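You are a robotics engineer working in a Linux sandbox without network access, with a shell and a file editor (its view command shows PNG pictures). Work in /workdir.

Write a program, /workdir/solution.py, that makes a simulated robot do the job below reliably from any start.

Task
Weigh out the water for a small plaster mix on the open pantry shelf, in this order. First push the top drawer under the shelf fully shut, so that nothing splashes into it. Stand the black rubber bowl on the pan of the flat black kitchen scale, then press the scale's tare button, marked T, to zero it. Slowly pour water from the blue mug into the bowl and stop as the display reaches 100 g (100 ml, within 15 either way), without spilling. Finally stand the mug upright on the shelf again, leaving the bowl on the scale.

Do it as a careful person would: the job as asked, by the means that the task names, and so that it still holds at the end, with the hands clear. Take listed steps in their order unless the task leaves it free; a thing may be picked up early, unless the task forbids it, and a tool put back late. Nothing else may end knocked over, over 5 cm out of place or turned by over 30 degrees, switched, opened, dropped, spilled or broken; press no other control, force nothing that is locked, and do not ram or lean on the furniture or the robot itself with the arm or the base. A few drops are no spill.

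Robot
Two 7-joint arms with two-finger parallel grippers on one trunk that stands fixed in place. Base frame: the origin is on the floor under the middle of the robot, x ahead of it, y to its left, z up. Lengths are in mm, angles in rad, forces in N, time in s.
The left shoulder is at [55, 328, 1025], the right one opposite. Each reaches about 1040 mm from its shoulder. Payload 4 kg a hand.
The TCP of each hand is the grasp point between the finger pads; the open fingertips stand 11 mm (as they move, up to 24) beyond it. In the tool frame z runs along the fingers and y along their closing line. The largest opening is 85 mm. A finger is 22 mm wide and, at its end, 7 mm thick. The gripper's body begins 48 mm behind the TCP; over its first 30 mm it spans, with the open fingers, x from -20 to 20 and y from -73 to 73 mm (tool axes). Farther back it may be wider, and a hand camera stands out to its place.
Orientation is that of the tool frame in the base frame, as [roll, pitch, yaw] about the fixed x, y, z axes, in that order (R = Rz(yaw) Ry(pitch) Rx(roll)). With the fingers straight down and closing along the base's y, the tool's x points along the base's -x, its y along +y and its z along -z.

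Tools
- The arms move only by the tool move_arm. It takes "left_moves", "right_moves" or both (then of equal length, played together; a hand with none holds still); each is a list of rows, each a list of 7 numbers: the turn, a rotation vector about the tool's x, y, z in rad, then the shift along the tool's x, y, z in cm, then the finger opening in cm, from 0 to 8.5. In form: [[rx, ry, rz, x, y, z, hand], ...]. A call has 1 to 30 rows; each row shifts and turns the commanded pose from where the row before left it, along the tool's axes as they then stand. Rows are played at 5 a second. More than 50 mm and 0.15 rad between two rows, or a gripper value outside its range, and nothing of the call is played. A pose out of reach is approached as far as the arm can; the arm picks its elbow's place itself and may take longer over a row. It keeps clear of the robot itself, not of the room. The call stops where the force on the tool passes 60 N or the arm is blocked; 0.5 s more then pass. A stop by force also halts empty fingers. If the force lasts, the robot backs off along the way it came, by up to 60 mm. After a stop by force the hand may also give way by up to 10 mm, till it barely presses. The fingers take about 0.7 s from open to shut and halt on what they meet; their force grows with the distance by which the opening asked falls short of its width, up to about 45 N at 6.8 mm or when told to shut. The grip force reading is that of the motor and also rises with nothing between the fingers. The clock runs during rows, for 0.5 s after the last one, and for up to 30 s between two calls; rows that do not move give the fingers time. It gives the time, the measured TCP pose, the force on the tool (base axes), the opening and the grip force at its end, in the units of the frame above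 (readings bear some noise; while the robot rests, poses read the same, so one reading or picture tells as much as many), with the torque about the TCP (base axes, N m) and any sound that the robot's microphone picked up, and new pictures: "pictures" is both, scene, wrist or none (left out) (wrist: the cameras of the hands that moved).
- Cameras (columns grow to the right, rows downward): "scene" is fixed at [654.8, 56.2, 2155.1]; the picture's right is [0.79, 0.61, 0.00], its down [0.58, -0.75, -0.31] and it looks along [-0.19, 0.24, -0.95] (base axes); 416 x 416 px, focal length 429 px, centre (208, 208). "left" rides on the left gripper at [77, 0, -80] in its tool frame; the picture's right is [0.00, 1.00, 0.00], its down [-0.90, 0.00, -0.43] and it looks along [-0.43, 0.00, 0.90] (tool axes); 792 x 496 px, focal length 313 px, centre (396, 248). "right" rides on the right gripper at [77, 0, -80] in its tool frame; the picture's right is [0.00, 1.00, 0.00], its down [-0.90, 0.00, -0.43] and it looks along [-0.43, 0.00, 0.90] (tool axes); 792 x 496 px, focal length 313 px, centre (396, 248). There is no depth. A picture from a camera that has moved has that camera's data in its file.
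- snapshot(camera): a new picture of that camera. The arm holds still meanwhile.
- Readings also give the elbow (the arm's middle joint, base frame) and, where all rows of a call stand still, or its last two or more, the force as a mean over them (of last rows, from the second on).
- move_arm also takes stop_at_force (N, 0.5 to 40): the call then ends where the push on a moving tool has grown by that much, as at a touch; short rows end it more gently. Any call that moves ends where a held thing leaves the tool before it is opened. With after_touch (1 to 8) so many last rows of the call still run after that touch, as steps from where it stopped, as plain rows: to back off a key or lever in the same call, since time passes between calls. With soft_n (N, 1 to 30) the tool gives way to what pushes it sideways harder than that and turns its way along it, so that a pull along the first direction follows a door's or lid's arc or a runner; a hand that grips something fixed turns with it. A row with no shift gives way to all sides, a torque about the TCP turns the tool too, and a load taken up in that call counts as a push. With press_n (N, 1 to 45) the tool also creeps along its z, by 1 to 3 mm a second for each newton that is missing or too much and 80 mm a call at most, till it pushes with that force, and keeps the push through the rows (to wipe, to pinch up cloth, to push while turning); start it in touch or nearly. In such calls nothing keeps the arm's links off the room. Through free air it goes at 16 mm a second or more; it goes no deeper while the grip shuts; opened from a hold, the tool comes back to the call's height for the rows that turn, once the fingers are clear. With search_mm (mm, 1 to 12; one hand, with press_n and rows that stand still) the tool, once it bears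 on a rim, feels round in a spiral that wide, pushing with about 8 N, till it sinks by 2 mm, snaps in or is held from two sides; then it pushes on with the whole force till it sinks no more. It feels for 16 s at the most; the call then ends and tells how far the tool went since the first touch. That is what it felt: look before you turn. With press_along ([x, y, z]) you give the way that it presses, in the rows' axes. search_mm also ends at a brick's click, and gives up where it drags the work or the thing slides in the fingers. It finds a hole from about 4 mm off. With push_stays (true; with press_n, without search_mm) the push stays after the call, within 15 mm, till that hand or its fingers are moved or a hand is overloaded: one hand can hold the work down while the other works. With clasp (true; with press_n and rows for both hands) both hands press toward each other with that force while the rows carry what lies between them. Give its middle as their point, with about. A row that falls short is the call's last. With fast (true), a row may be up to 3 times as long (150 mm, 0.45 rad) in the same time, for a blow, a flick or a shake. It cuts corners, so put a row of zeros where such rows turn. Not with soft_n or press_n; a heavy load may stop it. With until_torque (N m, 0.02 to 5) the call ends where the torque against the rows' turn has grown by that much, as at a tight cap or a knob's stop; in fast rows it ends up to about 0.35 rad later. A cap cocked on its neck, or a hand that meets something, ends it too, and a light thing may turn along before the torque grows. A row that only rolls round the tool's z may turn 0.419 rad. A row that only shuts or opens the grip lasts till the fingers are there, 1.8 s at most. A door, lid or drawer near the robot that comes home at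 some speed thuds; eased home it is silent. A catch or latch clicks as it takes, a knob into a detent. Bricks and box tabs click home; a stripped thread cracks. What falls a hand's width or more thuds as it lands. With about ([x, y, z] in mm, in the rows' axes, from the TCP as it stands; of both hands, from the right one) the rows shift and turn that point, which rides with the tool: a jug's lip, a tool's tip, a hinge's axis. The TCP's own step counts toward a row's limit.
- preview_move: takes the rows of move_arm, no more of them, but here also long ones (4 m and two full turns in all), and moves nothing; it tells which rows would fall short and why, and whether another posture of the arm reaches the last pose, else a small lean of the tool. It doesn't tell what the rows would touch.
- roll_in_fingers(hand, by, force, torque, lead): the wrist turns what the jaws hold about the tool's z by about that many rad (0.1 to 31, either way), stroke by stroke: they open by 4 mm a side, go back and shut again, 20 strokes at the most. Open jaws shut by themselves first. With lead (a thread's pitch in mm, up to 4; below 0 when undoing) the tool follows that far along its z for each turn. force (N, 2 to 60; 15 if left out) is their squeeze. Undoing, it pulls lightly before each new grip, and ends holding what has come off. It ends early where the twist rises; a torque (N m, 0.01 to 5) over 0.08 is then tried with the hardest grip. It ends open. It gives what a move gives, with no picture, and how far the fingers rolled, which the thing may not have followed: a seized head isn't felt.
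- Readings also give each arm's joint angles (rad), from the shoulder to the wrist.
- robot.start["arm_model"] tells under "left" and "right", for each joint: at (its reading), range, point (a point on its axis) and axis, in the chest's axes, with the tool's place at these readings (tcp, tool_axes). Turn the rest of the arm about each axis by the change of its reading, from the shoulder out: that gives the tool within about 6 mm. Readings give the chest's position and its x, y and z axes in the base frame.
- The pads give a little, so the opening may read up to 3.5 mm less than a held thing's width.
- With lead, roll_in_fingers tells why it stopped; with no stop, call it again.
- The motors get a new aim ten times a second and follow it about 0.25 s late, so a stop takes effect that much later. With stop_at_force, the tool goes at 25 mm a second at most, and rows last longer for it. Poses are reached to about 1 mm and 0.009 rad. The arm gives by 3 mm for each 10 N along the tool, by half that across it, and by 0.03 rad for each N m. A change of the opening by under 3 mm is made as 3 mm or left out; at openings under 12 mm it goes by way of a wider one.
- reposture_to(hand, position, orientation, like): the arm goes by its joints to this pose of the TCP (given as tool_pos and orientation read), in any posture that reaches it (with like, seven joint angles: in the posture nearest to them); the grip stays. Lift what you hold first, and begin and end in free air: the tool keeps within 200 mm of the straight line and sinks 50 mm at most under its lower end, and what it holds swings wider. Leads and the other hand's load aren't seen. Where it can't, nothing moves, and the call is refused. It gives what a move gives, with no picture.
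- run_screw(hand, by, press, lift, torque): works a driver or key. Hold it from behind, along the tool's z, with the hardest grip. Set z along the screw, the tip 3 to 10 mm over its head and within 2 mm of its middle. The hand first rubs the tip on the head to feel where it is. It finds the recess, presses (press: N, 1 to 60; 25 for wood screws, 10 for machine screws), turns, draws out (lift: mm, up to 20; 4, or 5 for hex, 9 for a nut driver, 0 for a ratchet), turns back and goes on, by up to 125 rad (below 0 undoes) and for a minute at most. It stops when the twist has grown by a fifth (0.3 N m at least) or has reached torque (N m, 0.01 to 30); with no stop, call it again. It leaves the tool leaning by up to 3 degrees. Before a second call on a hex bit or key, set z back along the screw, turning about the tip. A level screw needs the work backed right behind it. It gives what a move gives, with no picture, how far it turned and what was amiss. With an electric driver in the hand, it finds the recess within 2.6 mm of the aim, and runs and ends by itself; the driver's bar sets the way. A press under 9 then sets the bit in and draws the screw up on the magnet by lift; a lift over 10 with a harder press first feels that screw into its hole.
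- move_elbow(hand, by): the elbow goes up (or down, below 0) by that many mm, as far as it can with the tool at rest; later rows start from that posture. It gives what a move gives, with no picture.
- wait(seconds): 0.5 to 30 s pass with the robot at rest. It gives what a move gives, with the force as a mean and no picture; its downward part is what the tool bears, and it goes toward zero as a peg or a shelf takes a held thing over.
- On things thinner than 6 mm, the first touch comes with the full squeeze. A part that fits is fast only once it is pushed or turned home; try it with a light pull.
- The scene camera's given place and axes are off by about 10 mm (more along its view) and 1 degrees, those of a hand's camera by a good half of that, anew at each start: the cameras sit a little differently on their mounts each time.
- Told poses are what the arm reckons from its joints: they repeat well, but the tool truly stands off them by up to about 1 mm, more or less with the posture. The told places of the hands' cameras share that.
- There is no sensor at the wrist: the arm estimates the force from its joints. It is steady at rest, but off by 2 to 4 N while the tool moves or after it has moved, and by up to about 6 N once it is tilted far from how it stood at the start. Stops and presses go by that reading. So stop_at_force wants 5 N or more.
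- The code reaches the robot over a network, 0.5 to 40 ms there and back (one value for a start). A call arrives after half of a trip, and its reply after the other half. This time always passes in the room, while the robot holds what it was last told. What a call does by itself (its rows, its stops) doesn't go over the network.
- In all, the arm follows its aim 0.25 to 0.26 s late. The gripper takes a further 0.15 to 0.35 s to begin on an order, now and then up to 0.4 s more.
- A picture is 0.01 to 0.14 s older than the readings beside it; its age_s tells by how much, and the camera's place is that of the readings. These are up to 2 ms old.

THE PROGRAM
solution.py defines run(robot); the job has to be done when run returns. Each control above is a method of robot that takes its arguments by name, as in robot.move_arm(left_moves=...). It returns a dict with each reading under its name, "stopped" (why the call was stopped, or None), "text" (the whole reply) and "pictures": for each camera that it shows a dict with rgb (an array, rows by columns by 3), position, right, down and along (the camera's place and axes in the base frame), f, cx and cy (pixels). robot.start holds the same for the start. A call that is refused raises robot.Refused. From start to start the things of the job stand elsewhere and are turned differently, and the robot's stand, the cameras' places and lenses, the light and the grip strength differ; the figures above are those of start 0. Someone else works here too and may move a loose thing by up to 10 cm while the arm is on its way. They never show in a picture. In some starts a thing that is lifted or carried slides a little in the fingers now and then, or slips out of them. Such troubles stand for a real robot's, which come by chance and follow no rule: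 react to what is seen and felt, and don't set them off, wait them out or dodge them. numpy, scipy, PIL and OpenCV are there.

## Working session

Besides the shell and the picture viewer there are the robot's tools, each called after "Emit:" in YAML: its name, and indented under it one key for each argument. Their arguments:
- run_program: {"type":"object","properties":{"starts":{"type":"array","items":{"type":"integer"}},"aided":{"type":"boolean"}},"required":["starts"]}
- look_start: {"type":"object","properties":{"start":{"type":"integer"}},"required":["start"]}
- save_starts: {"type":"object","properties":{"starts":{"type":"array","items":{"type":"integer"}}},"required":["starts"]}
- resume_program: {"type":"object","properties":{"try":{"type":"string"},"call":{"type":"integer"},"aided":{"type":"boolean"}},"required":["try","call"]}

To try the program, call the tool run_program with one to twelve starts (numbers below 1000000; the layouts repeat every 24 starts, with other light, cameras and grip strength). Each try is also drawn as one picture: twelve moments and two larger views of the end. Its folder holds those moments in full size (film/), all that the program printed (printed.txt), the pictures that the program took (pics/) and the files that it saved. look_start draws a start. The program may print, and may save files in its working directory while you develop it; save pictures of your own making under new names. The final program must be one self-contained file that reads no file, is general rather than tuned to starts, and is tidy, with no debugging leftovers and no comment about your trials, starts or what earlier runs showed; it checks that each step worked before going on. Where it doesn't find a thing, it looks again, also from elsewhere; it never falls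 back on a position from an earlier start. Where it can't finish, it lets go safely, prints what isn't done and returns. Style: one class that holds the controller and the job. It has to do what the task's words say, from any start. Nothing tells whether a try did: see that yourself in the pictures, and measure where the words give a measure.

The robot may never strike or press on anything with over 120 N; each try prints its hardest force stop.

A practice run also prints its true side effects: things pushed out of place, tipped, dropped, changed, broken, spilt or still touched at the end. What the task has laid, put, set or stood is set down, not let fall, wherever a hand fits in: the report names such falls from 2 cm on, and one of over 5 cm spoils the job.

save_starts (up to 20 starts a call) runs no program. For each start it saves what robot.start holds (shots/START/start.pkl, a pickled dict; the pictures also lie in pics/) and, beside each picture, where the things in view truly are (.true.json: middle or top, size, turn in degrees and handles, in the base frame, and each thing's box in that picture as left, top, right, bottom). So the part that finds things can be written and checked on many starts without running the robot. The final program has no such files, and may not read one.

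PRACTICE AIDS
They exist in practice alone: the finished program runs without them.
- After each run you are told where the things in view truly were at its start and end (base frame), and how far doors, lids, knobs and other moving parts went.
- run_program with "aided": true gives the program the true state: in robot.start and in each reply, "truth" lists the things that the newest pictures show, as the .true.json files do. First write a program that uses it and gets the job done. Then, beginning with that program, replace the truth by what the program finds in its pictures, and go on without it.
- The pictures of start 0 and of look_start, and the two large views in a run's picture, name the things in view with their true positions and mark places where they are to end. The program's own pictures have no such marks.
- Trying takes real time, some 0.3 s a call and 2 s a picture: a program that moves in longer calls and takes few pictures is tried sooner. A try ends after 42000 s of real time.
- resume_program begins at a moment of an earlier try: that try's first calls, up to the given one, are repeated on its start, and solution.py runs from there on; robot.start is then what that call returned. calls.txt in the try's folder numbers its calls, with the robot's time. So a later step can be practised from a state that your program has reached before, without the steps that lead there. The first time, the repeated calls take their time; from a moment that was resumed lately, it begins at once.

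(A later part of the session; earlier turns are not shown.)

```bash
cd /workdir; wc -l dev/*.py; cat dev/core.py
```

```text
   120 dev/act0.py
     8 dev/build.py
    10 dev/c1.py
   516 dev/core.py
   503 dev/core_v1.py
    71 dev/dry.py
    20 dev/e1.py
    15 dev/e2.py
    19 dev/e3.py
    38 dev/e4.py
     4 dev/ed.py
    77 dev/exp1.py
    30 dev/g1.py
    34 dev/g2.py
    32 dev/g3.py
    17 dev/g4.py
    11 dev/g5.py
   174 dev/job.py
   147 dev/job_v1.py
    23 dev/lay.py
    13 dev/mont.py
    26 dev/off1.py
    24 dev/off2.py
     9 dev/pm.py
   262 dev/see.py
   255 dev/see_v1.py
   350 dev/seq.py
    24 dev/summ.py
    81 dev/tail.py
    36 dev/v0.py
    20 dev/v1.py
    11 dev/v10.py
    10 dev/v11.py
    18 dev/v12.py
     8 dev/v2.py
    29 dev/v3.py
     8 dev/v4.py
     6 dev/v5.py
    33 dev/v6.py
    16 dev/v7.py
    15 dev/v8.py
    37 dev/v9.py
     8 dev/vexp.py
    28 dev/vis.py
    25 dev/vv.py
    87 dev/xlib.py
  3308 total
"""Weigh 100 g of water into the rubber bowl on the pantry shelf.

Lengths are in mm and angles in rad. Poses are 4 x 4 frames in the base frame. A thing's frame
lies in the middle of its foot; the mug's x points along its handle and the scale's y away from
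its display. The bay's frame lies in the middle of the shelf top, with y pointing into the pantry.
"""
from functools import partial
from types import SimpleNamespace

import cv2
import numpy as np
from scipy.optimize import least_squares
from scipy.spatial.transform import Rotation

HANDS = ("left", "right")
LOOSE = ("mug", "scale", "bowl")
DEG = np.pi / 180
X, Y, Z = np.eye(3)

SHELF_HEIGHT = 1034.0
SHELF_HALF = (508.0, 256.0)
SHELF_THICKNESS = 15.0
RAIL_TOP, RAIL_MIDDLE, RAIL_SHUT = -70.0, -80.0, -225.0
SCALE_SIZE = (170.0, 220.0, 18.0)
PAN = (0.0, 18.0, 18.0)
BUTTON = (55.0, -86.0, 21.0)
DISPLAY = (0.0, -86.0, 18.5)
DISPLAY_SIZE = (60.0, 24.0)
# The middle line of each vessel's wall: radius at the foot, radius at the rim, height, half thickness.
WALLS = {"bowl": (50.5, 57.5, 60.0, 2.0), "mug": (37.5, 37.5, 95.0, 1.5)}
HANDLE = np.array([(42, 0, 79), (52, 0, 81), (62, 0, 77), (69, 0, 68), (71, 0, 57), (68, 0, 45),
                   (61, 0, 35), (52, 0, 28), (42, 0, 24)], float)
HANDLE_RADIUS = 7.0
ABOVE_THINGS = 105.0
CAMERA = np.array([[0, -0.903, -0.43, 77], [1, 0, 0, 0], [0, -0.43, 0.903, -80], [0, 0, 0, 1]])
CAMERA_DIP = 25.5 * DEG
# Edges of one open finger's pad in the tool frame, the darker side on their left.
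PAD_EDGES = [((11, 43.8, -25), (11, 43.8, 5), 9), ((11, 49, 5), (11, 49, -25), 7),
             ((11, 48.5, -27.8), (11, 44.3, -27.8), 4), ((-9, 42.6, -27.8), (9, 42.6, -27.8), 7),
             ((-11, 42.6, 5), (-11, 42.6, -25), 9), ((6, 42.6, 10.8), (-6, 42.6, 10.8), 7),
             ((11, 48, 7.3), (11, 44, 7.3), 4)]
MARGINS = {"walls": 8, "shelf": 8, "drawer": 10, "scale": 8, "bowl": 10, "mug": 10, "handle": 10, "robot": 30}

# For finding each thing: the first search's reach, the thing's radius and its edges' full contrast.
SOUGHT = {"bay": (20, 500, 0.12), "scale": (14, 120, 0.5), "bowl": (12, 0, 0.5), "mug": (12, 65, 0.15),
          "display": (4, 30, 0.5), "pads": (1.5, 0, 0.25)}
# The middle lines of the display's bold letters, in hundredths of the font's size.
GLYPHS = {
    "0": "28,64 16,59 11,46 11,21 17,8 28,5 41,10 45,24 45,47 41,59 28,64",
    "1": "12,56 31,63 29,6 12,5 47,6",
    "2": "11,55 18,62 30,64 42,60 45,50 40,38 17,20 8,7 47,6",
    "3": "10,56 19,62 29,64 42,59 45,49 34,35 25,35 34,35 47,21 42,8 28,5 18,6 9,14",
    "4": "39,5 40,62 33,61 5,20 50,19",
    "5": "43,64 13,63 11,37 31,40 42,37 47,25 44,12 34,5 21,6 10,12",
    "6": "43,59 31,64 18,61 10,46 11,19 18,8 30,4 42,9 47,22 42,35 33,38 12,36",
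    "7": "9,64 46,62 31,35 24,22 21,5",
    "8": "28,36 17,40 10,53 17,61 28,64 40,61 46,53 38,38 17,35 8,19 14,7 28,4 41,7 47,20 39,33 28,36",
    "9": "11,11 24,5 39,8 46,24 44,51 39,61 27,64 13,59 10,44 14,33 27,30 44,33",
    "g": "49,43 26,49 15,44 11,28 14,10 25,5 45,9 49,47 48,-5 41,-14 28,-16 14,-11",
    "-": "9,26 24,26",
}
ADVANCES = {"#": 55.6, " ": 27.8, "g": 61.1, "-": 33.3}
FONT_SIZE, LINE_WIDTH = 21.3, 50.4

WIDE = 85.0
# The two grips: the fingers' opening, how far back they start, and the least and most width of a good hold.
PINCH = SimpleNamespace(opening=34.0, back=45.0, least=1.0, most=12.0)
CLASP = SimpleNamespace(opening=WIDE, back=65.0, least=72.0, most=82.0)
# Falling water weighs on the pan, so the display stands a little over what stays in the bowl.
STOP_GRAMS, ENOUGH_GRAMS, MOST_GRAMS = 102, 90, 115
ROUNDS = 16
LIP_PAST_MIDDLE = ((0, 30, 45, 54, 64, 90), (0, 15, 31, 33, 22, 10))
ASIDES = np.array([-60, -50, -40, -30, -15, 15, 30, 40, 50, 60]) * DEG


def frame(place=(0, 0, 0), turn=(0, 0, 0)):
    """Frames from places and rotation vectors, over any leading axes."""
    place, turn = np.broadcast_arrays(np.asarray(place, float), np.asarray(turn, float))
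    out = np.tile(np.eye(4), place.shape[:-1] + (1, 1))
    out[..., :3, :3] = Rotation.from_rotvec(turn.reshape(-1, 3).copy()).as_matrix().reshape(place.shape + (3,))
    out[..., :3, 3] = place
    return out


def along(axis, amount):
    return frame(place=np.multiply.outer(amount, axis))


def about(axis, angle):
    return frame(turn=np.multiply.outer(angle, axis))


def aim(heading, dip, roll=0.0):
    """The tool pointing toward a heading and dipping under the level, its camera on top."""
    return about(Z, heading) @ about(Y, np.pi / 2 + dip) @ about(Z, np.pi + roll)


def place_of(poses):
    return poses[..., :3, 3]


def heading_of(vectors):
    return np.arctan2(vectors[..., 1], vectors[..., 0])


def turn_of(poses):
    return Rotation.from_matrix(poses[..., :3, :3].reshape(-1, 3, 3)).as_rotvec().reshape(poses.shape[:-2] + (3,))


def upright(poses, height=SHELF_HEIGHT):
    """The frames set upright at a height, keeping their places in plan and their headings."""
    return along(Z, height) @ frame(place_of(poses) * (1, 1, 0)) @ about(Z, heading_of(poses[..., :3, 0]))


def carry(poses, points):
    """Points (m, 3) given in each of the frames, in the frames' parent."""
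    return np.asarray(points, float) @ np.swapaxes(poses[..., :3, :3], -1, -2) + poses[..., None, :3, 3]


def spoke(radius, height, angle):
    return np.stack([radius * np.cos(angle), radius * np.sin(angle), np.full_like(angle, height)], -1)


def ring(radius, height, count):
    return spoke(radius, height, np.arange(count) * 2 * np.pi / count)


def choices(*options):
    """Every combination of the options, one flat array for each."""
    return [grid.ravel() for grid in np.meshgrid(*[np.asarray(o, float) for o in options], indexing="ij")]


def chain(*parts):
    """Ways (n, k, 4, 4) from single poses (n, 4, 4) and runs of poses (n, j, 4, 4)."""
    return np.concatenate([p[:, None] if p.ndim == 3 else p for p in parts], 1)


def fill(ways, step=30.0, turn=0.13):
    """The ways with enough poses put in that none is over a step or a turn from the last."""
    out = [ways[:, :1]]
    for start, end in zip(np.swapaxes(ways, 0, 1), np.swapaxes(ways, 0, 1)[1:]):
        shift, spin = place_of(end) - place_of(start), turn_of(np.linalg.inv(start) @ end)
        count = max(1, np.linalg.norm(shift, axis=1).max() / step, np.linalg.norm(spin, axis=1).max() / turn)
        share = np.linspace(0, 1, int(np.ceil(count)) + 1)[1:, None]
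        out.append(frame(place=shift[:, None] * share) @ start[:, None] @ frame(turn=spin[:, None] * share))
    return np.concatenate(out, 1)


def box_gap(points, low, high):
    """Signed distance from points to a box."""
    out = np.maximum(np.float32(low) - points, points - np.float32(high))
    return np.linalg.norm(np.maximum(out, 0), axis=-1) + np.minimum(out.max(-1), 0)


def ball_gap(points, balls):
    """Distance from points to the nearest of some balls (x, y, z, radius)."""
    gap = np.full(points.shape[:-1], np.inf, np.float32)
    x, y, z = np.ascontiguousarray(np.moveaxis(points, -1, 0))
    for bx, by, bz, radius in np.float32(balls):
        np.minimum(gap, np.sqrt((x - bx) ** 2 + (y - by) ** 2 + (z - bz) ** 2) - radius, out=gap)
    return gap


def strokes(line):
    """A line of points as short strokes (..., m, 2, 3)."""
    return np.stack([line[..., :-1, :], line[..., 1:, :]], -2)


def arc(radius, height, middle):
    """Circles as 36 strokes each, anticlockwise, with their middle strokes at these angles."""
    return strokes(spoke(radius, height, middle[:, None] + np.linspace(-np.pi, np.pi, 37)))


def rectangle(width, depth, corner, count):
    """The sides of a rectangle round the origin, anticlockwise, without its corners."""
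    x, y = width / 2, depth / 2
    ends = [((x, corner - y, 0), (x, y - corner, 0)), ((x - corner, y, 0), (corner - x, y, 0))]
    half = np.concatenate([strokes(np.linspace(*pair, count + 1)) for pair in ends])
    return np.concatenate([half, -half])


def shifts(xs, ys, zs=(0,)):
    return frame(np.transpose(choices(xs, ys, zs)))


def glyph(letter):
    """A letter's ink, rows running upward; row 48 lies on the display's middle line."""
    line = np.array([point.split(",") for point in GLYPHS[letter].split()], np.int32) + np.int32([0, 24])
    ink = cv2.polylines(np.zeros((100, 62), np.float32), [line], False, 1, 12)
    return cv2.GaussianBlur(ink, (0, 0), 3)[2:98, :int(ADVANCES.get(letter, ADVANCES["#"]))]


def both_ways(lines):
    return np.concatenate([lines, lines[..., ::-1, :]], -3)


def sample(image, pixels):
    """The image at pixels (..., 2); NaN outside it."""
    flat = np.nan_to_num(np.float32(pixels).reshape(-1, 2), nan=-9)
    rows = np.pad(flat, ((0, -len(flat) % 1024), (0, 0))).reshape(-1, 1024, 2)
    values = cv2.remap(image, rows, None, cv2.INTER_LINEAR, borderValue=np.nan)
    return values.ravel()[:len(flat)].reshape(pixels.shape[:-1])


class WaterWeigher:
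    """Shuts the drawer, stands the bowl on the scale, tares, pours and puts the mug back."""

    def __init__(self, robot):
        self.robot = robot
        self.state = robot.start
        self.random = np.random.default_rng(0)
        self.command = {hand: self.pose(hand) for hand in HANDS}
        self.opening = {hand: WIDE for hand in HANDS}
        self.things = {}
        self.rail = RAIL_SHUT - 300
        self.wall_doubt = 40.0
        self.parked = set()
        self.exits = {}
        self.load = None
        self.shut = self.tared = self.poured = self.dry = False
        self.grams = self.setbacks = 0
        self.mount = {camera: np.eye(4) for camera in (*HANDS, "scene")}

    # ---- The arms as the planner knows them ----

    def pose(self, hand):
        turn = Rotation.from_euler("xyz", self.state[hand + "_orientation"]).as_rotvec()
        return frame(self.state[hand + "_tool_pos"], turn)

    def joints(self, hand):
        return np.array(self.state[hand + "_joint angles"])

    def limits(self, hand):
        return np.array(self.robot.start["arm_model"][hand]["range"]).T

    def forward(self, hand, joints):
        """Tool poses, and a point on each joint's axis with that axis, for joint angles (n, 7)."""
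        model = self.robot.start["arm_model"][hand]
        link = np.tile(frame(self.robot.start["chest position"]), (len(joints), 1, 1))
        points, axes = [], []
        for angle, point, axis in zip((joints - model["at"]).T, np.array(model["point"]), np.array(model["axis"])):
            points.append(link[:, :3, :3] @ point + place_of(link))
            axes.append(link[:, :3, :3] @ axis)
            twist = np.zeros((4, 4))
            twist[:3, :3], twist[:3, 3] = np.cross(np.eye(3), axis), np.cross(point, axis)
            angle = angle[:, None, None]
            link = link @ (np.eye(4) + np.sin(angle) * twist + (1 - np.cos(angle)) * (twist @ twist))
        tool = frame(model["tcp"], Rotation.from_matrix(np.transpose(model["tool_axes"])).as_rotvec())
        return link @ tool, np.stack(points, 1), np.stack(axes, 1)

    def solve(self, hand, joints, goals, rounds):
        """Least joint motion toward the goals, as the arm does it; also how far off it ends (mm)."""
        for left in range(rounds, -1, -1):
            tool, points, axes = self.forward(hand, joints)
            spin = np.cross(tool[:, :3, :3], goals[:, :3, :3], axis=1).sum(2) / 2
            error = np.hstack([(place_of(goals) - place_of(tool)) / 300, spin])
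            if not left:
                return joints, np.abs((tool - goals)[:, :3] * [300, 300, 300, 1]).max((1, 2)), points
            jacobian = np.concatenate([np.cross(axes, place_of(tool)[:, None] - points) / 300, axes], 2)
            square = np.swapaxes(jacobian, 1, 2) @ jacobian + 5e-4 * np.eye(6)
            step = (jacobian @ np.linalg.solve(square, error[..., None]))[..., 0]
            step /= np.maximum(1, np.abs(step).max(1, keepdims=True) / 0.5)
            joints = np.clip(joints + step, *self.limits(hand))

    @staticmethod
    def fingertip(opening):
        """How far the fingertips stand beyond the TCP."""
        return 57 * np.sqrt(1 - (opening / 114 - 0.11) ** 2) - 33

    def hand_balls(self, opening):
        """The hand as balls (x, y, z, radius) in the tool frame."""
        half, tip = opening / 2, self.fingertip(opening)
        corner, pivot = np.array([half + 24, tip - 52]), np.array([55 + 0.08 * opening, -66 - 0.26 * opening])
        finger = [(7, half + 4, tip - 4, 4), (4, half + 7, tip - 13, 7), (4, half + 7, tip - 23, 7),
                  (4, half + 7, tip - 33, 7), (9, half + 11, tip - 48, 10), (11, half / 2 + 10, tip / 2 - 62, 8),
                  (6, *corner, 9), (6, *(corner + pivot) / 2, 9), (6, *pivot, 9)]
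        fingers = [(sx * x, sy * y, z, r) for x, y, z, r in finger for sx in (-1, 1) for sy in (-1, 1)]
        body = [(0, 0, -69, 20), (0, -22, -82, 21), (0, 22, -82, 21), (-40, 0, -102, 22), (82, 0, -100, 21),
                (52, 0, -115, 12), (65, -27, -157, 22), (65, 27, -157, 22), (0, 0, -128, 42), (0, 0, -170, 42),
                (0, 0, -215, 42), (0, 0, -255, 44), (0, 0, -305, 60)]
        return np.array(fingers + body, float)

    @staticmethod
    def vessel_balls(name):
        """A vessel's outside as small balls in its own frame."""
        foot, rim, height, half = WALLS[name]
        wall = np.vstack([ring(foot + (rim - foot) * s, half + (height - 2 * half) * s, 16) for s in (0, .4, .7, 1)])
        balls = np.column_stack([wall, np.full(len(wall), half)])
        if name == "mug":
            balls = np.vstack([balls, np.column_stack([HANDLE, np.full(len(HANDLE), HANDLE_RADIUS)])])
        return balls

    @staticmethod
    def arm_balls(points):
        """Upper arm and forearm as ball centres and radii, from the points on the joints' axes."""
        shoulder, elbow, wrist = (points[..., k, None, :] for k in (1, 3, 5))
        upper = shoulder + (elbow - shoulder) * np.array([.4, .6, .8, 1])[:, None]
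        lower = elbow + (wrist - elbow) * np.array([.25, .5, .75])[:, None]
        return np.concatenate([upper, lower], -2), np.array([50, 50, 55, 70, 55, 50, 55.0])

    def body_balls(self, hand, joints):
        """A whole arm with its hand, coarsely, at each of the joint angles (n, 7)."""
        tool, points, _ = self.forward(hand, joints)
        centres, radii = self.arm_balls(points)
        coarse = np.array([(0, -40, -15, 35), (0, 40, -15, 35), (0, -42, -68, 40), (0, 42, -68, 40),
                           (75, 0, -105, 32), (-10, 0, -120, 55), (35, 0, -160, 62), (0, 0, -235, 48),
                           (0, 0, -305, 62)], float)
        centres = np.concatenate([centres, carry(tool, coarse[:, :3])], 1)
        return np.column_stack([centres.reshape(-1, 3), np.tile(np.r_[radii, coarse[:, 3]], len(joints))])

    # ---- Clearance ----

    def gap(self, name, points, hand):
        """Distance from points to one kind of obstacle, as it concerns this hand."""
        if name == "robot":
            other = self.other(hand)
            trunk = np.minimum(box_gap(points, (-100, -470, 0), (170, 470, 745)),
                               box_gap(points, (-90, -32, 0), (-26, 32, 2000)))
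            arm = ball_gap(points, self.body_balls(other, self.joints(other)[None]))
            return np.minimum(np.minimum(trunk, arm), points[..., 0] + 300)
        owner = {"handle": "mug", "mug": "mug", "bowl": "bowl", "scale": "scale"}.get(name, "bay")
        if owner not in self.things:
            return np.full(points.shape[:-1], np.inf)
        pose = np.float32(self.things[owner])
        local = (points - place_of(pose)) @ pose[:3, :3]
        wide, deep = SHELF_HALF
        if name == "walls":
            out, inward = wide - np.abs(local[..., 0]), -deep - local[..., 1]
            sides = np.hypot(np.maximum(out, 0), np.maximum(inward, 0)) + np.minimum(np.maximum(out, inward), 0)
            return np.minimum(sides, deep - local[..., 1]) - self.wall_doubt
        if name in ("shelf", "things"):
            top = ABOVE_THINGS if name == "things" else 0
            front = -deep - 35 * (name == "things")
            return box_gap(local, (-wide, front, -SHELF_THICKNESS), (wide, deep, top))
        if name == "drawer":
            return box_gap(local, (-wide, self.rail, -1100), (wide, deep, RAIL_TOP))
        if name == "scale":
            half = np.array(SCALE_SIZE) / 2
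            return box_gap(local - np.float32(Z * half), -half, half)
        if name == "handle":
            return ball_gap(local, self.vessel_balls("mug")[-len(HANDLE):])
        foot, rim, height, half = WALLS[name]
        level = np.clip(local[..., 2], 0, height - half)
        aside = np.hypot(local[..., 0], local[..., 1]) - foot - (rim - foot) * level / height
        return np.hypot(aside, local[..., 2] - level) - half

    def crowding(self, hand, centres, radii, margins, ease=8.0):
        """For each row of ball centres a cost that grows near obstacles; infinite within a margin."""
        cost = np.zeros(len(centres))
        centres = np.float32(centres)
        for name, margin in margins.items():
            alive = np.flatnonzero(np.isfinite(cost))
            if margin is not None and len(alive):
                spare = (self.gap(name, centres[alive], hand) - radii).reshape(len(alive), -1).min(1) - margin
                cost[alive] += np.where(spare < 0, np.inf, 2 * np.exp(-np.abs(spare) / ease))
        return cost

    @staticmethod
    def own(name):
        """Margins that leave out a vessel which is being carried."""
        return dict.fromkeys(("mug", "handle") if name == "mug" else (name,))

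    def hand_cost(self, hand, ways, opening, **margins):
        balls = self.hand_balls(opening)
        return self.crowding(hand, carry(fill(ways), balls[:, :3]), balls[:, 3], {**MARGINS, **margins})

    def load_cost(self, hand, ways, name, **margins):
        """The cost of a vessel's own ways, which may start or end on the shelf."""
        balls = self.vessel_balls(name)
        margins = {**MARGINS, **self.own(name), "shelf": None, "drawer": None, **margins}
        return self.crowding(hand, carry(fill(ways), balls[:, :3]), balls[:, 3], margins)

    # ---- Planning ----

    @staticmethod
    def other(hand):
        return HANDS[hand == "left"]

    def bearing(self, hand, pose):
        """The heading from this hand's shoulder to a frame."""
        return heading_of(place_of(pose) - self.robot.start["arm_model"][hand]["point"][1])

    def overreach(self, hand, ways):
        """A cost for ways that take the wrist very far from the shoulder or very near it."""
        shoulder = np.add(self.robot.start["arm_model"][hand]["point"][1], self.robot.start["chest position"])
        reach = np.linalg.norm(carry(ways, [(0, 0, -310)])[..., 0, :] - shoulder, axis=-1)
        spare = np.minimum(728 - reach, reach - 265).min(1)
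        return np.where(spare < 0, np.inf, 2 * np.exp(-np.abs(spare) / 25))

    def postures(self, hand, ways, from_here=False, tries=8):
        """The arm's cost for each way, and its joint angles along it from the best posture.

        from_here leads the ways on from the present posture.
        """
        count, (low, high) = len(ways), self.limits(hand)
        if from_here:
            steps, tries = fill(chain(np.tile(self.command[hand], (count, 1, 1)), ways)), 1
            joints = np.tile(self.joints(hand), (count, 1))
        else:
            steps = np.repeat(fill(ways), tries, 0)
            joints = self.random.uniform((-1.5, .2, -2, .8, -1.8, -1.5, -2.2), (1, 1.2, 1, 2, 1.8, 1.5, 2.2),
                                         (count * tries, 7))
            joints[::tries] = self.joints(hand)
        joints = self.solve(hand, joints, steps[:, 0], 3 if from_here else 20)[0]
        track, misses, points = [], [], []
        for goals in np.swapaxes(steps, 0, 1):
            joints, miss, axis_points = self.solve(hand, joints, goals, 2)
            track.append(joints), misses.append(miss), points.append(axis_points)
        track, points = np.stack(track, 1), np.stack(points, 1)
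        spare = np.minimum(track - low, high - track).min(1)
        spare[:, 3] = np.minimum(spare[:, 3], track[:, :, 3].min(1) - 0.25)
        pace = np.abs(np.diff(track, axis=1, prepend=track[:, :1])).max((1, 2))
        cost = 3 * np.exp(-spare / 0.15).sum(1) + 12 * pace ** 2 + 0.08 * np.abs(track[:, 0] - self.joints(hand)).sum(1)
        cost += np.maximum(0, SHELF_HEIGHT + 120 - points[:, :, 3, 2].min(1)) / 100
        cost[(np.max(misses, 0) > 2) | (spare.min(1) < (0 if from_here else 0.06)) | (pace > 0.6)] = np.inf
        alive = np.isfinite(cost)
        if alive.any():
            room = {"walls": 10, "shelf": 10, "drawer": 10, "bowl": 15, "mug": 15, "robot": 15 if from_here else 30}
            cost[alive] += self.crowding(hand, *self.arm_balls(points[alive]), room, ease=25)
        best = cost.reshape(count, tries).argmin(1) + np.arange(count) * tries
        return cost[best], track[best]

    def plans(self, hand, ways_for, from_here, keep):
        """Such of the more promising ways as the arm can follow. After setbacks others get their chance."""
        ways, cost, *settings = ways_for(hand)
        cost = cost + self.overreach(hand, ways) + min(self.setbacks, 4) * self.random.random(len(cost))
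        order = np.argsort(cost)[:np.isfinite(cost).sum()]
        if not len(order):
            return []
        if len(order) > keep:
            order = order[np.int32(np.linspace(0, 1, keep) ** 2.5 * (len(order) - keep)) + np.arange(keep)]
        return [SimpleNamespace(hand=hand, way=ways[index], cost=cost[index] + arm, track=track,
                                settings=[setting[index] for setting in settings])
                for index, arm, track in zip(order, *self.postures(hand, ways[order], from_here)) if np.isfinite(arm)]

    def choose(self, ways_for, hands=HANDS, from_here=False, suits=None, keep=100):
        """The best plan for any of the hands that suits, or None."""
        plans = [plan for hand in hands for plan in self.plans(hand, ways_for, from_here, keep)]
        return next(filter(suits, sorted(plans, key=lambda plan: plan.cost)), None)

    # ---- Moving ----

    def play(self, hand, steps, **options):
        """Moves through closely spaced poses. Returns why the move was stopped, if it was."""
        self.parked.discard(hand)
        for first in range(0, len(steps), 30):
            part = steps[first:first + 30]
            moves = np.linalg.inv(np.concatenate([self.command[hand][None], part[:-1]])) @ part
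            rows = np.column_stack([turn_of(moves), place_of(moves) / 10, np.full(len(part), self.opening[hand] / 10)])
            self.state = self.robot.move_arm(**{hand + "_moves": rows.tolist()}, **options)
            short = "out of reach" in self.state["text"]
            self.command[hand] = self.pose(hand) if self.state["stopped"] or short else part[-1]
            if short:
                raise RuntimeError(f"the {hand} arm fell short of its way")
            if "left the tool" in self.state["text"]:
                self.load, self.exits[hand] = None, ()
                raise RuntimeError("the vessel slipped from the fingers")
            if self.state["stopped"]:
                return self.state["stopped"]
        return None

    def feel(self, hand, goal, force, step=4.0):
        """Moves slowly toward the goal till the push has grown by this force. Tells whether it did."""
        steps = fill(np.array([[self.command[hand], goal]]), step, 0.02)[0, 1:]
        return bool(self.play(hand, steps, stop_at_force=force))

    def go(self, hand, *poses, step=30.0, turn=0.1):
        """Moves through the poses, easing off toward the last; any stop is an error."""
        steps = fill(np.array([[self.command[hand], *poses]]), step, turn)
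        steps = np.concatenate([steps[0, 1:-1], fill(steps[:, -2:], step / 2, turn / 2)[0, 1:]])
        stopped = self.play(hand, steps)
        if stopped:
            raise RuntimeError(stopped)

    def grip(self, hand, opening):
        """Sets the fingers and returns the opening that they come to."""
        self.opening[hand] = opening
        self.play(hand, self.command[hand][None])
        return self.state[hand + "_grip_width"]

    def swing(self, hand, goal):
        """Goes by the joints to a posture, staying above everything that may stand on the shelf."""
        self.parked.discard(hand)
        start = self.joints(hand)
        balls = self.hand_balls(WIDE)
        margins = {"walls": 8, "things": 0, "drawer": 8, "robot": 20}
        for spread in (0.5, 1.0, 1.5):
            vias = (start + goal) / 2 + self.random.normal(size=(120, 7)) * np.linspace(0, spread, 120)[:, None]
            vias = np.clip(vias, *(self.limits(hand) * 0.95 + 0.02))
            tracks = np.concatenate([np.linspace(start, vias, 15, axis=1), np.linspace(vias, goal, 15, axis=1)], 1)
            tools, points, _ = self.forward(hand, tracks[:, 1:-1].reshape(-1, 7))
            centres, radii = self.arm_balls(points)
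            centres = np.concatenate([centres, carry(tools, balls[:, :3])], 1).reshape(len(vias), -1, len(radii) + len(balls), 3)
            cost = self.crowding(hand, centres, np.r_[radii, balls[:, 3]], margins, ease=30)
            cost += 0.5 * np.linalg.norm(np.diff(tracks, axis=1), axis=2).sum(1)
            if np.isfinite(cost.min()):
                break
        else:
            raise RuntimeError(f"no free way for the {hand} arm")
        via = vias[cost.argmin()]
        legs = [(start, goal)] if cost.argmin() == 0 else [(start, via), (via, goal)]
        for first, last in legs:
            for joints in np.linspace(first, last, int(np.abs(last - first).max() / 0.8) + 2)[1:]:
                tool = self.forward(hand, joints[None])[0][0]
                self.state = self.robot.reposture_to(
                    hand=hand, position=place_of(tool).tolist(), like=joints.tolist(),
                    orientation=Rotation.from_matrix(tool[:3, :3]).as_euler("xyz").tolist())
                self.command[hand] = self.pose(hand)
                if self.state["stopped"]:
                    raise RuntimeError(self.state["stopped"])

    def lifted(self, poses, spare=25.0):
        """The tool poses raised till the whole hand is above everything on the shelf."""
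        balls = self.hand_balls(WIDE)
        lowest = (carry(poses, balls[:, :3])[..., 2] - balls[:, 3]).min(-1)
        return along(Z, np.maximum(0, SHELF_HEIGHT + ABOVE_THINGS + spare - lowest)) @ poses
```

```bash
cd /workdir; cat dev/see.py
```

```text
    # ---- Seeing ----

    def view(self, camera, picture):
        """A picture as how dark and how blue each pixel is, with what the robot itself hides."""
        rgb = cv2.GaussianBlur(np.float32(picture["rgb"]), (0, 0), 0.7)
        rgb /= np.float32(np.median(rgb[rgb.sum(2) >= np.median(rgb.sum(2))] + 1, axis=0))
        axes = np.transpose([picture["right"], picture["down"], picture["along"]])
        view = SimpleNamespace(
            camera=camera, told=frame(picture["position"], Rotation.from_matrix(axes).as_rotvec()),
            f=picture["f"], centre=np.float32([picture["cx"], picture["cy"]]) - 0.5,
            dark=-np.log(rgb.mean(2) + 0.07), blue=np.log((rgb[..., 2] + 0.2) / (rgb[..., 0] + 0.2)), robot=[])
        for hand in HANDS:
            if hand == camera:
                balls = self.hand_balls(self.state[hand + "_grip_width"])[:37]
                balls = np.column_stack([carry(self.pose(hand), balls[:, :3]), balls[:, 3] + 3])
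                view.robot += [balls[k:k + 8:2] for k in range(32) if k % 4 < 2] + [balls[36:]]
            else:
                view.robot += list(self.body_balls(hand, self.joints(hand)[None])[:, None] + (0, 0, 0, 15))
        return view

    def eye(self, view):
        return view.told @ self.mount[view.camera]

    @staticmethod
    def project(view, points):
        """Pixels of points in the camera's frame, and the pixels per mm there."""
        size = np.float32(view.f) / np.where(points[..., 2:] > 20, points[..., 2:], np.float32(np.nan))
        return view.centre + size * points[..., :2], size

    def feature(self, view, name):
        """The image in which a thing stands out, blank where something else is in the way."""
        image = view.blue.clip(0, 0.8) if name == "mug" else view.dark.copy()
        shapes = [] if name == "pads" else list(view.robot)
        for other in {"bay": ("scale", "bowl", "mug"), "scale": ("bowl", "mug"), "bowl": ("mug",)}.get(name, ()):
            if other in self.things:
                balls = self.vessel_balls(other) if other in WALLS else np.insert(
                    np.transpose(choices((-65, 65), (-90, 90), (5,))), 3, 22, 1)
                shapes.append(np.column_stack([carry(self.things[other], balls[:, :3]), balls[:, 3] + 5]))
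        for balls in shapes:
            middle, size = self.project(view, carry(np.linalg.inv(self.eye(view)), balls[:, :3]))
            rim = (middle[:, None] + (size * balls[:, 3:])[:, None] * ring(1.1, 0, 12)[:, :2]).reshape(-1, 2)
            rim = rim[np.isfinite(rim[:, 0])]
            if len(rim):
                cv2.fillConvexPoly(image, cv2.convexHull(np.int32(rim)), np.nan)
        return image

    def outline(self, name, eyes):
        """The edges that a thing shows to eyes (n, 3) in its frame; each has the thing on its left."""
        if name == "pads":
            pad = np.concatenate([strokes(np.linspace(start, end, count)) for start, end, count in PAD_EDGES])
            return np.concatenate([pad, pad[:, ::-1] * (1, -1, 1)])[None]
        if name == "bay":
            x, y = SHELF_HALF
            lines = [np.linspace((-x + 30, y, 0), (x - 30, y, 0), 19)]
            lines += [np.linspace((side, -y + 20, 0), (side, y - 30, 0), 11) for side in (-x, x)]
            lines += [np.linspace((side, y, 30), (side, y, 330), 6) for side in (-x, x)]
            return both_ways(np.concatenate([strokes(line) for line in lines]))[None]
        if name == "display":
            return rectangle(*DISPLAY_SIZE, 2, 8)[None, :, ::-1]
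        if name == "scale":
            width, depth, height = SCALE_SIZE
            sides = rectangle(width, depth, 18, 10)
            outward = np.cross(sides[:, 1] - sides[:, 0], Z)
            facing = ((eyes[:, None] - sides[:, 0]) * outward).sum(2) > 0
            sides = sides + np.where(facing, 3, height - 2)[..., None, None] * Z
            display = rectangle(*DISPLAY_SIZE, 2, 5)[:, ::-1] + DISPLAY
            return np.concatenate([sides, np.broadcast_to(display, (len(eyes), *display.shape))], 1)
        foot, rim, height, half = WALLS[name]
        toward, away = heading_of(eyes), np.hypot(eyes[:, 0], eyes[:, 1]) + 1e-6
        seen = np.arccos(np.minimum(1, (foot + half + (rim - foot) * eyes[:, 2] / height) / away))
        angle = np.radians(np.arange(-175, 180, 10))
        facing = (np.abs(angle) < seen[:, None])[..., None, None]
        lip = arc(rim - half, height, toward) if name == "bowl" else arc(rim + 1, height - 1, toward)[:, :, ::-1]
        sides = [strokes(np.linspace(spoke(foot + half, 2, turn), spoke(rim + half, height - 1, turn), 7, axis=1))
                 for turn in (toward + seen, toward - seen)]
        sides = np.concatenate([sides[0], sides[1][:, :, ::-1]], 1)
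        parts = [np.where(facing, arc(foot + half, 2, toward), arc(rim + half, height - 1, toward)),
                 np.where(facing, lip, np.nan)[:, 9:-9], np.where(seen[:, None, None, None] > 0.9, sides, np.nan)]
        if name == "mug":
            sight = HANDLE - eyes[:, None]
            nearest = -(HANDLE[:, :2] * sight[..., :2]).sum(2) / (sight[..., :2] ** 2).sum(2)
            within = np.sort((np.array([0, height]) - HANDLE[:, 2:]) / sight[..., 2:])
            passing = HANDLE + sight * np.clip(nearest, within[..., 0], within[..., 1])[..., None]
            free = np.hypot(passing[..., 0], passing[..., 1]) > rim + half
            tube = both_ways(strokes(np.where(free[..., None], HANDLE, np.nan)))
            outward = np.cross(tube[:, :, 1] - tube[:, :, 0], eyes[:, None] - tube[:, :, 0])
            parts.append(tube + 5 * (outward / np.linalg.norm(outward, axis=2, keepdims=True))[:, :, None])
        return np.concatenate(parts, 1)

    def trace(self, view, name, poses):
        """A thing's outline at each pose, in the picture: pixels, outward normals, pixels per mm."""
        local = np.linalg.inv(self.eye(view)) @ poses
        lines = self.outline(name, place_of(np.linalg.inv(local)))
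        points = np.float32(carry(local, lines.reshape(len(lines), -1, 3))).reshape(len(poses), -1, 2, 3)
        ends, size = self.project(view, points)
        step = ends[:, :, 1] - ends[:, :, 0]
        normals = step[..., ::-1] * np.float32([-1, 1]) / (np.linalg.norm(step, axis=2, keepdims=True) + 1e-6)
        return (ends[:, :, 0] + ends[:, :, 1]) / 2, normals, size[:, :, 0], lines

    def match(self, view, image, name, poses, reach):
        """How much of a thing's outline shows within reach (mm) at each pose, less what is missing."""
        scores = []
        for first in range(0, len(poses), 2000):
            middles, normals, size, lines = self.trace(view, name, poses[first:first + 2000])
            out = normals * np.maximum(size * reach, 1.5)
            inside = np.max([sample(image, middles + share * out) for share in (-1, -0.5, 0, 0.5, 1)], 0)
            contrast = (inside - sample(image, middles + 2 * out + normals)) / SOUGHT[name][2]
            scores.append(np.nansum(1.5 * np.clip(contrast, 0, 1) - 0.5, 1) / np.isfinite(lines.sum((2, 3))).sum(1))
        return np.concatenate(scores)

    def search(self, view, name, poses):
        """The best matching pose near any of the poses, and its score."""
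        image = self.feature(view, name)
        reach, radius, _ = SOUGHT[name]
        x, y, turn = choices((-1, 0, 1), (-1, 0, 1), (-1, 0, 1) if radius else (0,))
        for reach in reach * 0.7 ** np.arange(4):
            score = self.match(view, image, name, poses, reach)
            best = np.argsort(-score)[:30]
            steps = along(X, x * reach / 2) @ along(Y, y * reach / 2) @ about(Z, turn * reach / 2 / max(radius, 1))
            found, poses = poses[best[0]], (poses[best, None] @ steps).reshape(-1, 4, 4)
        return found, score.max()

    def align(self, view, name, pose, spread, pivot=None, reach=8.0):
        """Fits a thing's outline to the picture's edges. Returns its pose and the share that fits.

        spread is how far it may shift along and turn about the axes of the pivot, or its own.
        """
        image = self.feature(view, name)
        pivot = pose if pivot is None else pivot
        change, before, after = np.zeros(6), np.linalg.inv(self.eye(view)) @ pivot, np.linalg.inv(pivot) @ pose
        for width in (reach, reach / 2, reach / 4):
            pose = pivot @ frame(*(change * spread).reshape(2, 3)) @ after
            middles, normals, size, lines = (part[0] for part in self.trace(view, name, pose[None]))
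            offsets = np.maximum(3, size * width) * np.linspace(-1, 1, 41)
            across = middles[:, None] + offsets[..., None] * normals[:, None]
            inner, outer = (0 * normals, 14 * size * normals) if name == "bay" else (-normals, normals)
            drop = np.mean([sample(image, across + (inner + k * normals[:, ::-1] * (1, -1))[:, None]) -
                            sample(image, across + (outer + k * normals[:, ::-1] * (1, -1))[:, None]) for k in (-1.5, 0, 1.5)], 0)
            strength = np.nan_to_num(drop).max(1) / SOUGHT[name][2]
            good = (strength > 0.15) & np.isfinite(drop[:, 10:31]).all(1)
            edges = across[np.arange(len(across)), np.nan_to_num(drop).argmax(1)][good]
            points, normals = carry(after, lines[good].mean(1)), normals[good]
            slack = (1.2 if name == "bay" else 0.4) + size[good, 0] * width / 8

            def misses(change):
                pixels = self.project(view, carry(before @ frame(*(change * spread).reshape(2, 3)), points))[0]
                return np.nan_to_num(((pixels - edges) * normals).sum(1)) / slack

            def errors(change):
                miss = misses(change)
                return np.r_[np.sign(miss) * np.sqrt(np.log1p(miss ** 2) * np.minimum(1, strength[good])), change]

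            change = least_squares(errors, change, max_nfev=30).x
        return pivot @ frame(*(change * spread).reshape(2, 3)) @ after, np.sum(np.abs(misses(change)) < 2) / np.isfinite(lines.sum((1, 2))).sum()

    def spot(self, view, image, pose, xs, ys):
        """The image on a grid in the xy plane of a frame."""
        points = np.stack([*np.meshgrid(xs, ys), np.zeros((len(ys), len(xs)))], -1)
        return sample(image, self.project(view, carry(np.linalg.inv(self.eye(view)) @ pose, points))[0])

    def look(self, camera, settle=True):
        if settle and camera in HANDS:
            self.state = self.robot.wait(seconds=0.5)
        return self.view(camera, self.robot.snapshot(camera=camera)["pictures"][camera])

    def calibrate(self, view):
        """Finds how a hand's camera sits on its mount from where it sees the open fingers."""
        tool, across = self.pose(view.camera), np.arange(-13, 14, 1.5)
        near = self.eye(view) @ shifts(across, across, np.arange(-25, 26, 2.5)) @ np.linalg.inv(self.eye(view)) @ tool
        pads = self.search(view, "pads", near)[0]
        pivot = pads @ np.linalg.inv(tool) @ self.eye(view)
        pads, share = self.align(view, "pads", pads, (4, 4, 6, .005, .005, .005), pivot, reach=1.6)
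        if share > 0.5:
            self.remount(view, pads, tool)

    def remount(self, view, seen, true):
        """Corrects a camera's place, so that what it saw at one pose lies at another."""
        self.mount[view.camera] = np.linalg.inv(view.told) @ true @ np.linalg.inv(seen) @ self.eye(view)

    def find_bay(self, view):
        """The bay by the shadows in its corners, or None; near where it is known to be, if it is."""
        if "bay" in self.things:
            poses = self.things["bay"] @ shifts(*[np.arange(-50, 51, 25)] * 2)
        else:
            poses = shifts(np.arange(-250, 251, 25), np.arange(650, 1151, 25), [SHELF_HEIGHT])
            poses = (about(Z, np.arange(-162, -17, 3) * DEG)[:, None] @ poses).reshape(-1, 4, 4)
        bay, score = self.search(view, "bay", poses)
        if score < 0.3:
            return None
        if view.camera == "scene":
            return self.align(view, "bay", bay, (8, 8, 8, .008, .008, .008), self.eye(view), reach=20)[0]
        return self.align(view, "bay", bay, (10, 10, 0, 0, 0, .02), reach=20)[0]

    def bound_drawer(self, view):
        """The drawer can't stand out to where the brown floor shows through the plane of its top."""
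        across, depths = np.arange(-350, 351, 10), np.arange(RAIL_SHUT - 300, RAIL_SHUT - 30, 4)
        blue = self.spot(view, view.blue, self.things["bay"] @ along(Z, RAIL_TOP), across, depths)
        floor = np.convolve((blue < -0.12).mean(1) > 0.3, np.ones(7))[:len(depths)] == 7
        self.rail = depths[floor].max(initial=self.rail)

    def settled(self, name, poses):
        """A thing's poses as it rests there: on the shelf, on the scale, or a bowl leaning on the scale's edge."""
        poses = upright(poses)
        if name == "scale" or "scale" not in self.things:
            return poses
        scale, foot, half = self.things["scale"], WALLS[name][0], np.multiply(SCALE_SIZE, 0.5)
        local = carry(np.linalg.inv(scale), place_of(poses)) * (1, 1, 0)
        outward = (local - local.clip(-half, half)) @ scale[:3, :3].T
        away = np.linalg.norm(outward, axis=1)
        lean = np.arctan(SCALE_SIZE[2] / (away + foot)) * ((away > 0) & (away < foot - 6) & (name == "bowl"))
        places = place_of(poses) + np.outer(np.where(away > 0, foot * np.sin(lean), SCALE_SIZE[2]), Z)
        return frame(places, np.cross(Z, outward) * (lean / (away + 1e-9))[:, None]) @ frame(turn=turn_of(poses))

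    def locate(self, view, name, enough, within=np.inf):
        """Looks for a loose thing where it was, and wherever it may have gone. Tells whether it was seen."""
        reach, radius, _ = SOUGHT[name]
        turns = about(Z, np.linspace(0, 2 * np.pi, max(1, int(0.75 * radius / reach) * 4), endpoint=False))
        poses = self.things["bay"] @ shifts(np.arange(-470, 471, 1.4 * reach), np.arange(-250, 221, 1.4 * reach))
        last = self.things.get(name)
        if last is not None:
            poses = poses[np.linalg.norm(place_of(poses) - place_of(last), axis=1) < within]
        pose, score = self.search(view, name, (self.settled(name, poses)[:, None] @ turns).reshape(-1, 4, 4))
        if last is not None:
            stayed, stayed_score = self.search(view, name, last[None])
            if stayed_score > score - (0.04 if name == "mug" else 0.15):
                pose, score = stayed, stayed_score
            if view.camera == "scene" and np.linalg.norm(place_of(pose) - place_of(last)) < 20:
                return score >= enough
        if score >= enough:
            pose = self.align(view, name, pose, (10, 10, 1, .003, .003, 0.2 if radius else 0), reach=6)[0]
            self.things[name] = self.settled(name, pose[None])[0]
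        return score >= enough

    def inspect(self, hand, name):
        """Takes a close look at a thing, and notes whatever else shows clearly."""
        view = self.look(hand)
        bay, share = self.align(view, "bay", self.things["bay"], (3, 3, 0, 0, 0, .003), reach=16)
        if share > 0.25:
            self.things["bay"] = bay
        seen = [other for other in LOOSE if self.locate(view, other, 0.4 if other == name else 0.65, 170)]
        if name not in seen:
            raise RuntimeError(f"the {name} is not where it was")
        return view

    def read(self, view):
        """The grams that the scale's display shows in this view, or None."""
        near = self.things["scale"] @ frame(DISPLAY) @ shifts(*[np.arange(-12, 13, 4)] * 2)
        display = self.search(view, "display", near)[0]
        display = self.align(view, "display", display, (5, 5, 3, .02, .02, .05), reach=3)[0]
        readings = [(0.6, None)]
        for layout in ("# g", "## g", "### g", "-# g", "-## g"):
            advances = np.array([ADVANCES[kind] for kind in layout])
            size = min(FONT_SIZE / 100, LINE_WIDTH / advances.sum())
            letters = []
            for kind, left, advance in zip(layout, np.cumsum(advances) - advances - advances.sum() / 2, advances):
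                cell = self.spot(view, view.dark, display, size * (left + np.arange(-4, advance + 2)), size * np.arange(-49, 53))
                letters += [max((cv2.matchTemplate(np.nan_to_num(cell), glyph(letter), cv2.TM_CCOEFF_NORMED).max(), letter)
                                for letter in ("0123456789" if kind == "#" else kind))] if kind != " " else []
            scores, text = zip(*letters)
            readings.append((min(scores), int("".join(text[:-1]))))
        return max(readings, key=lambda reading: reading[0])[1]
```

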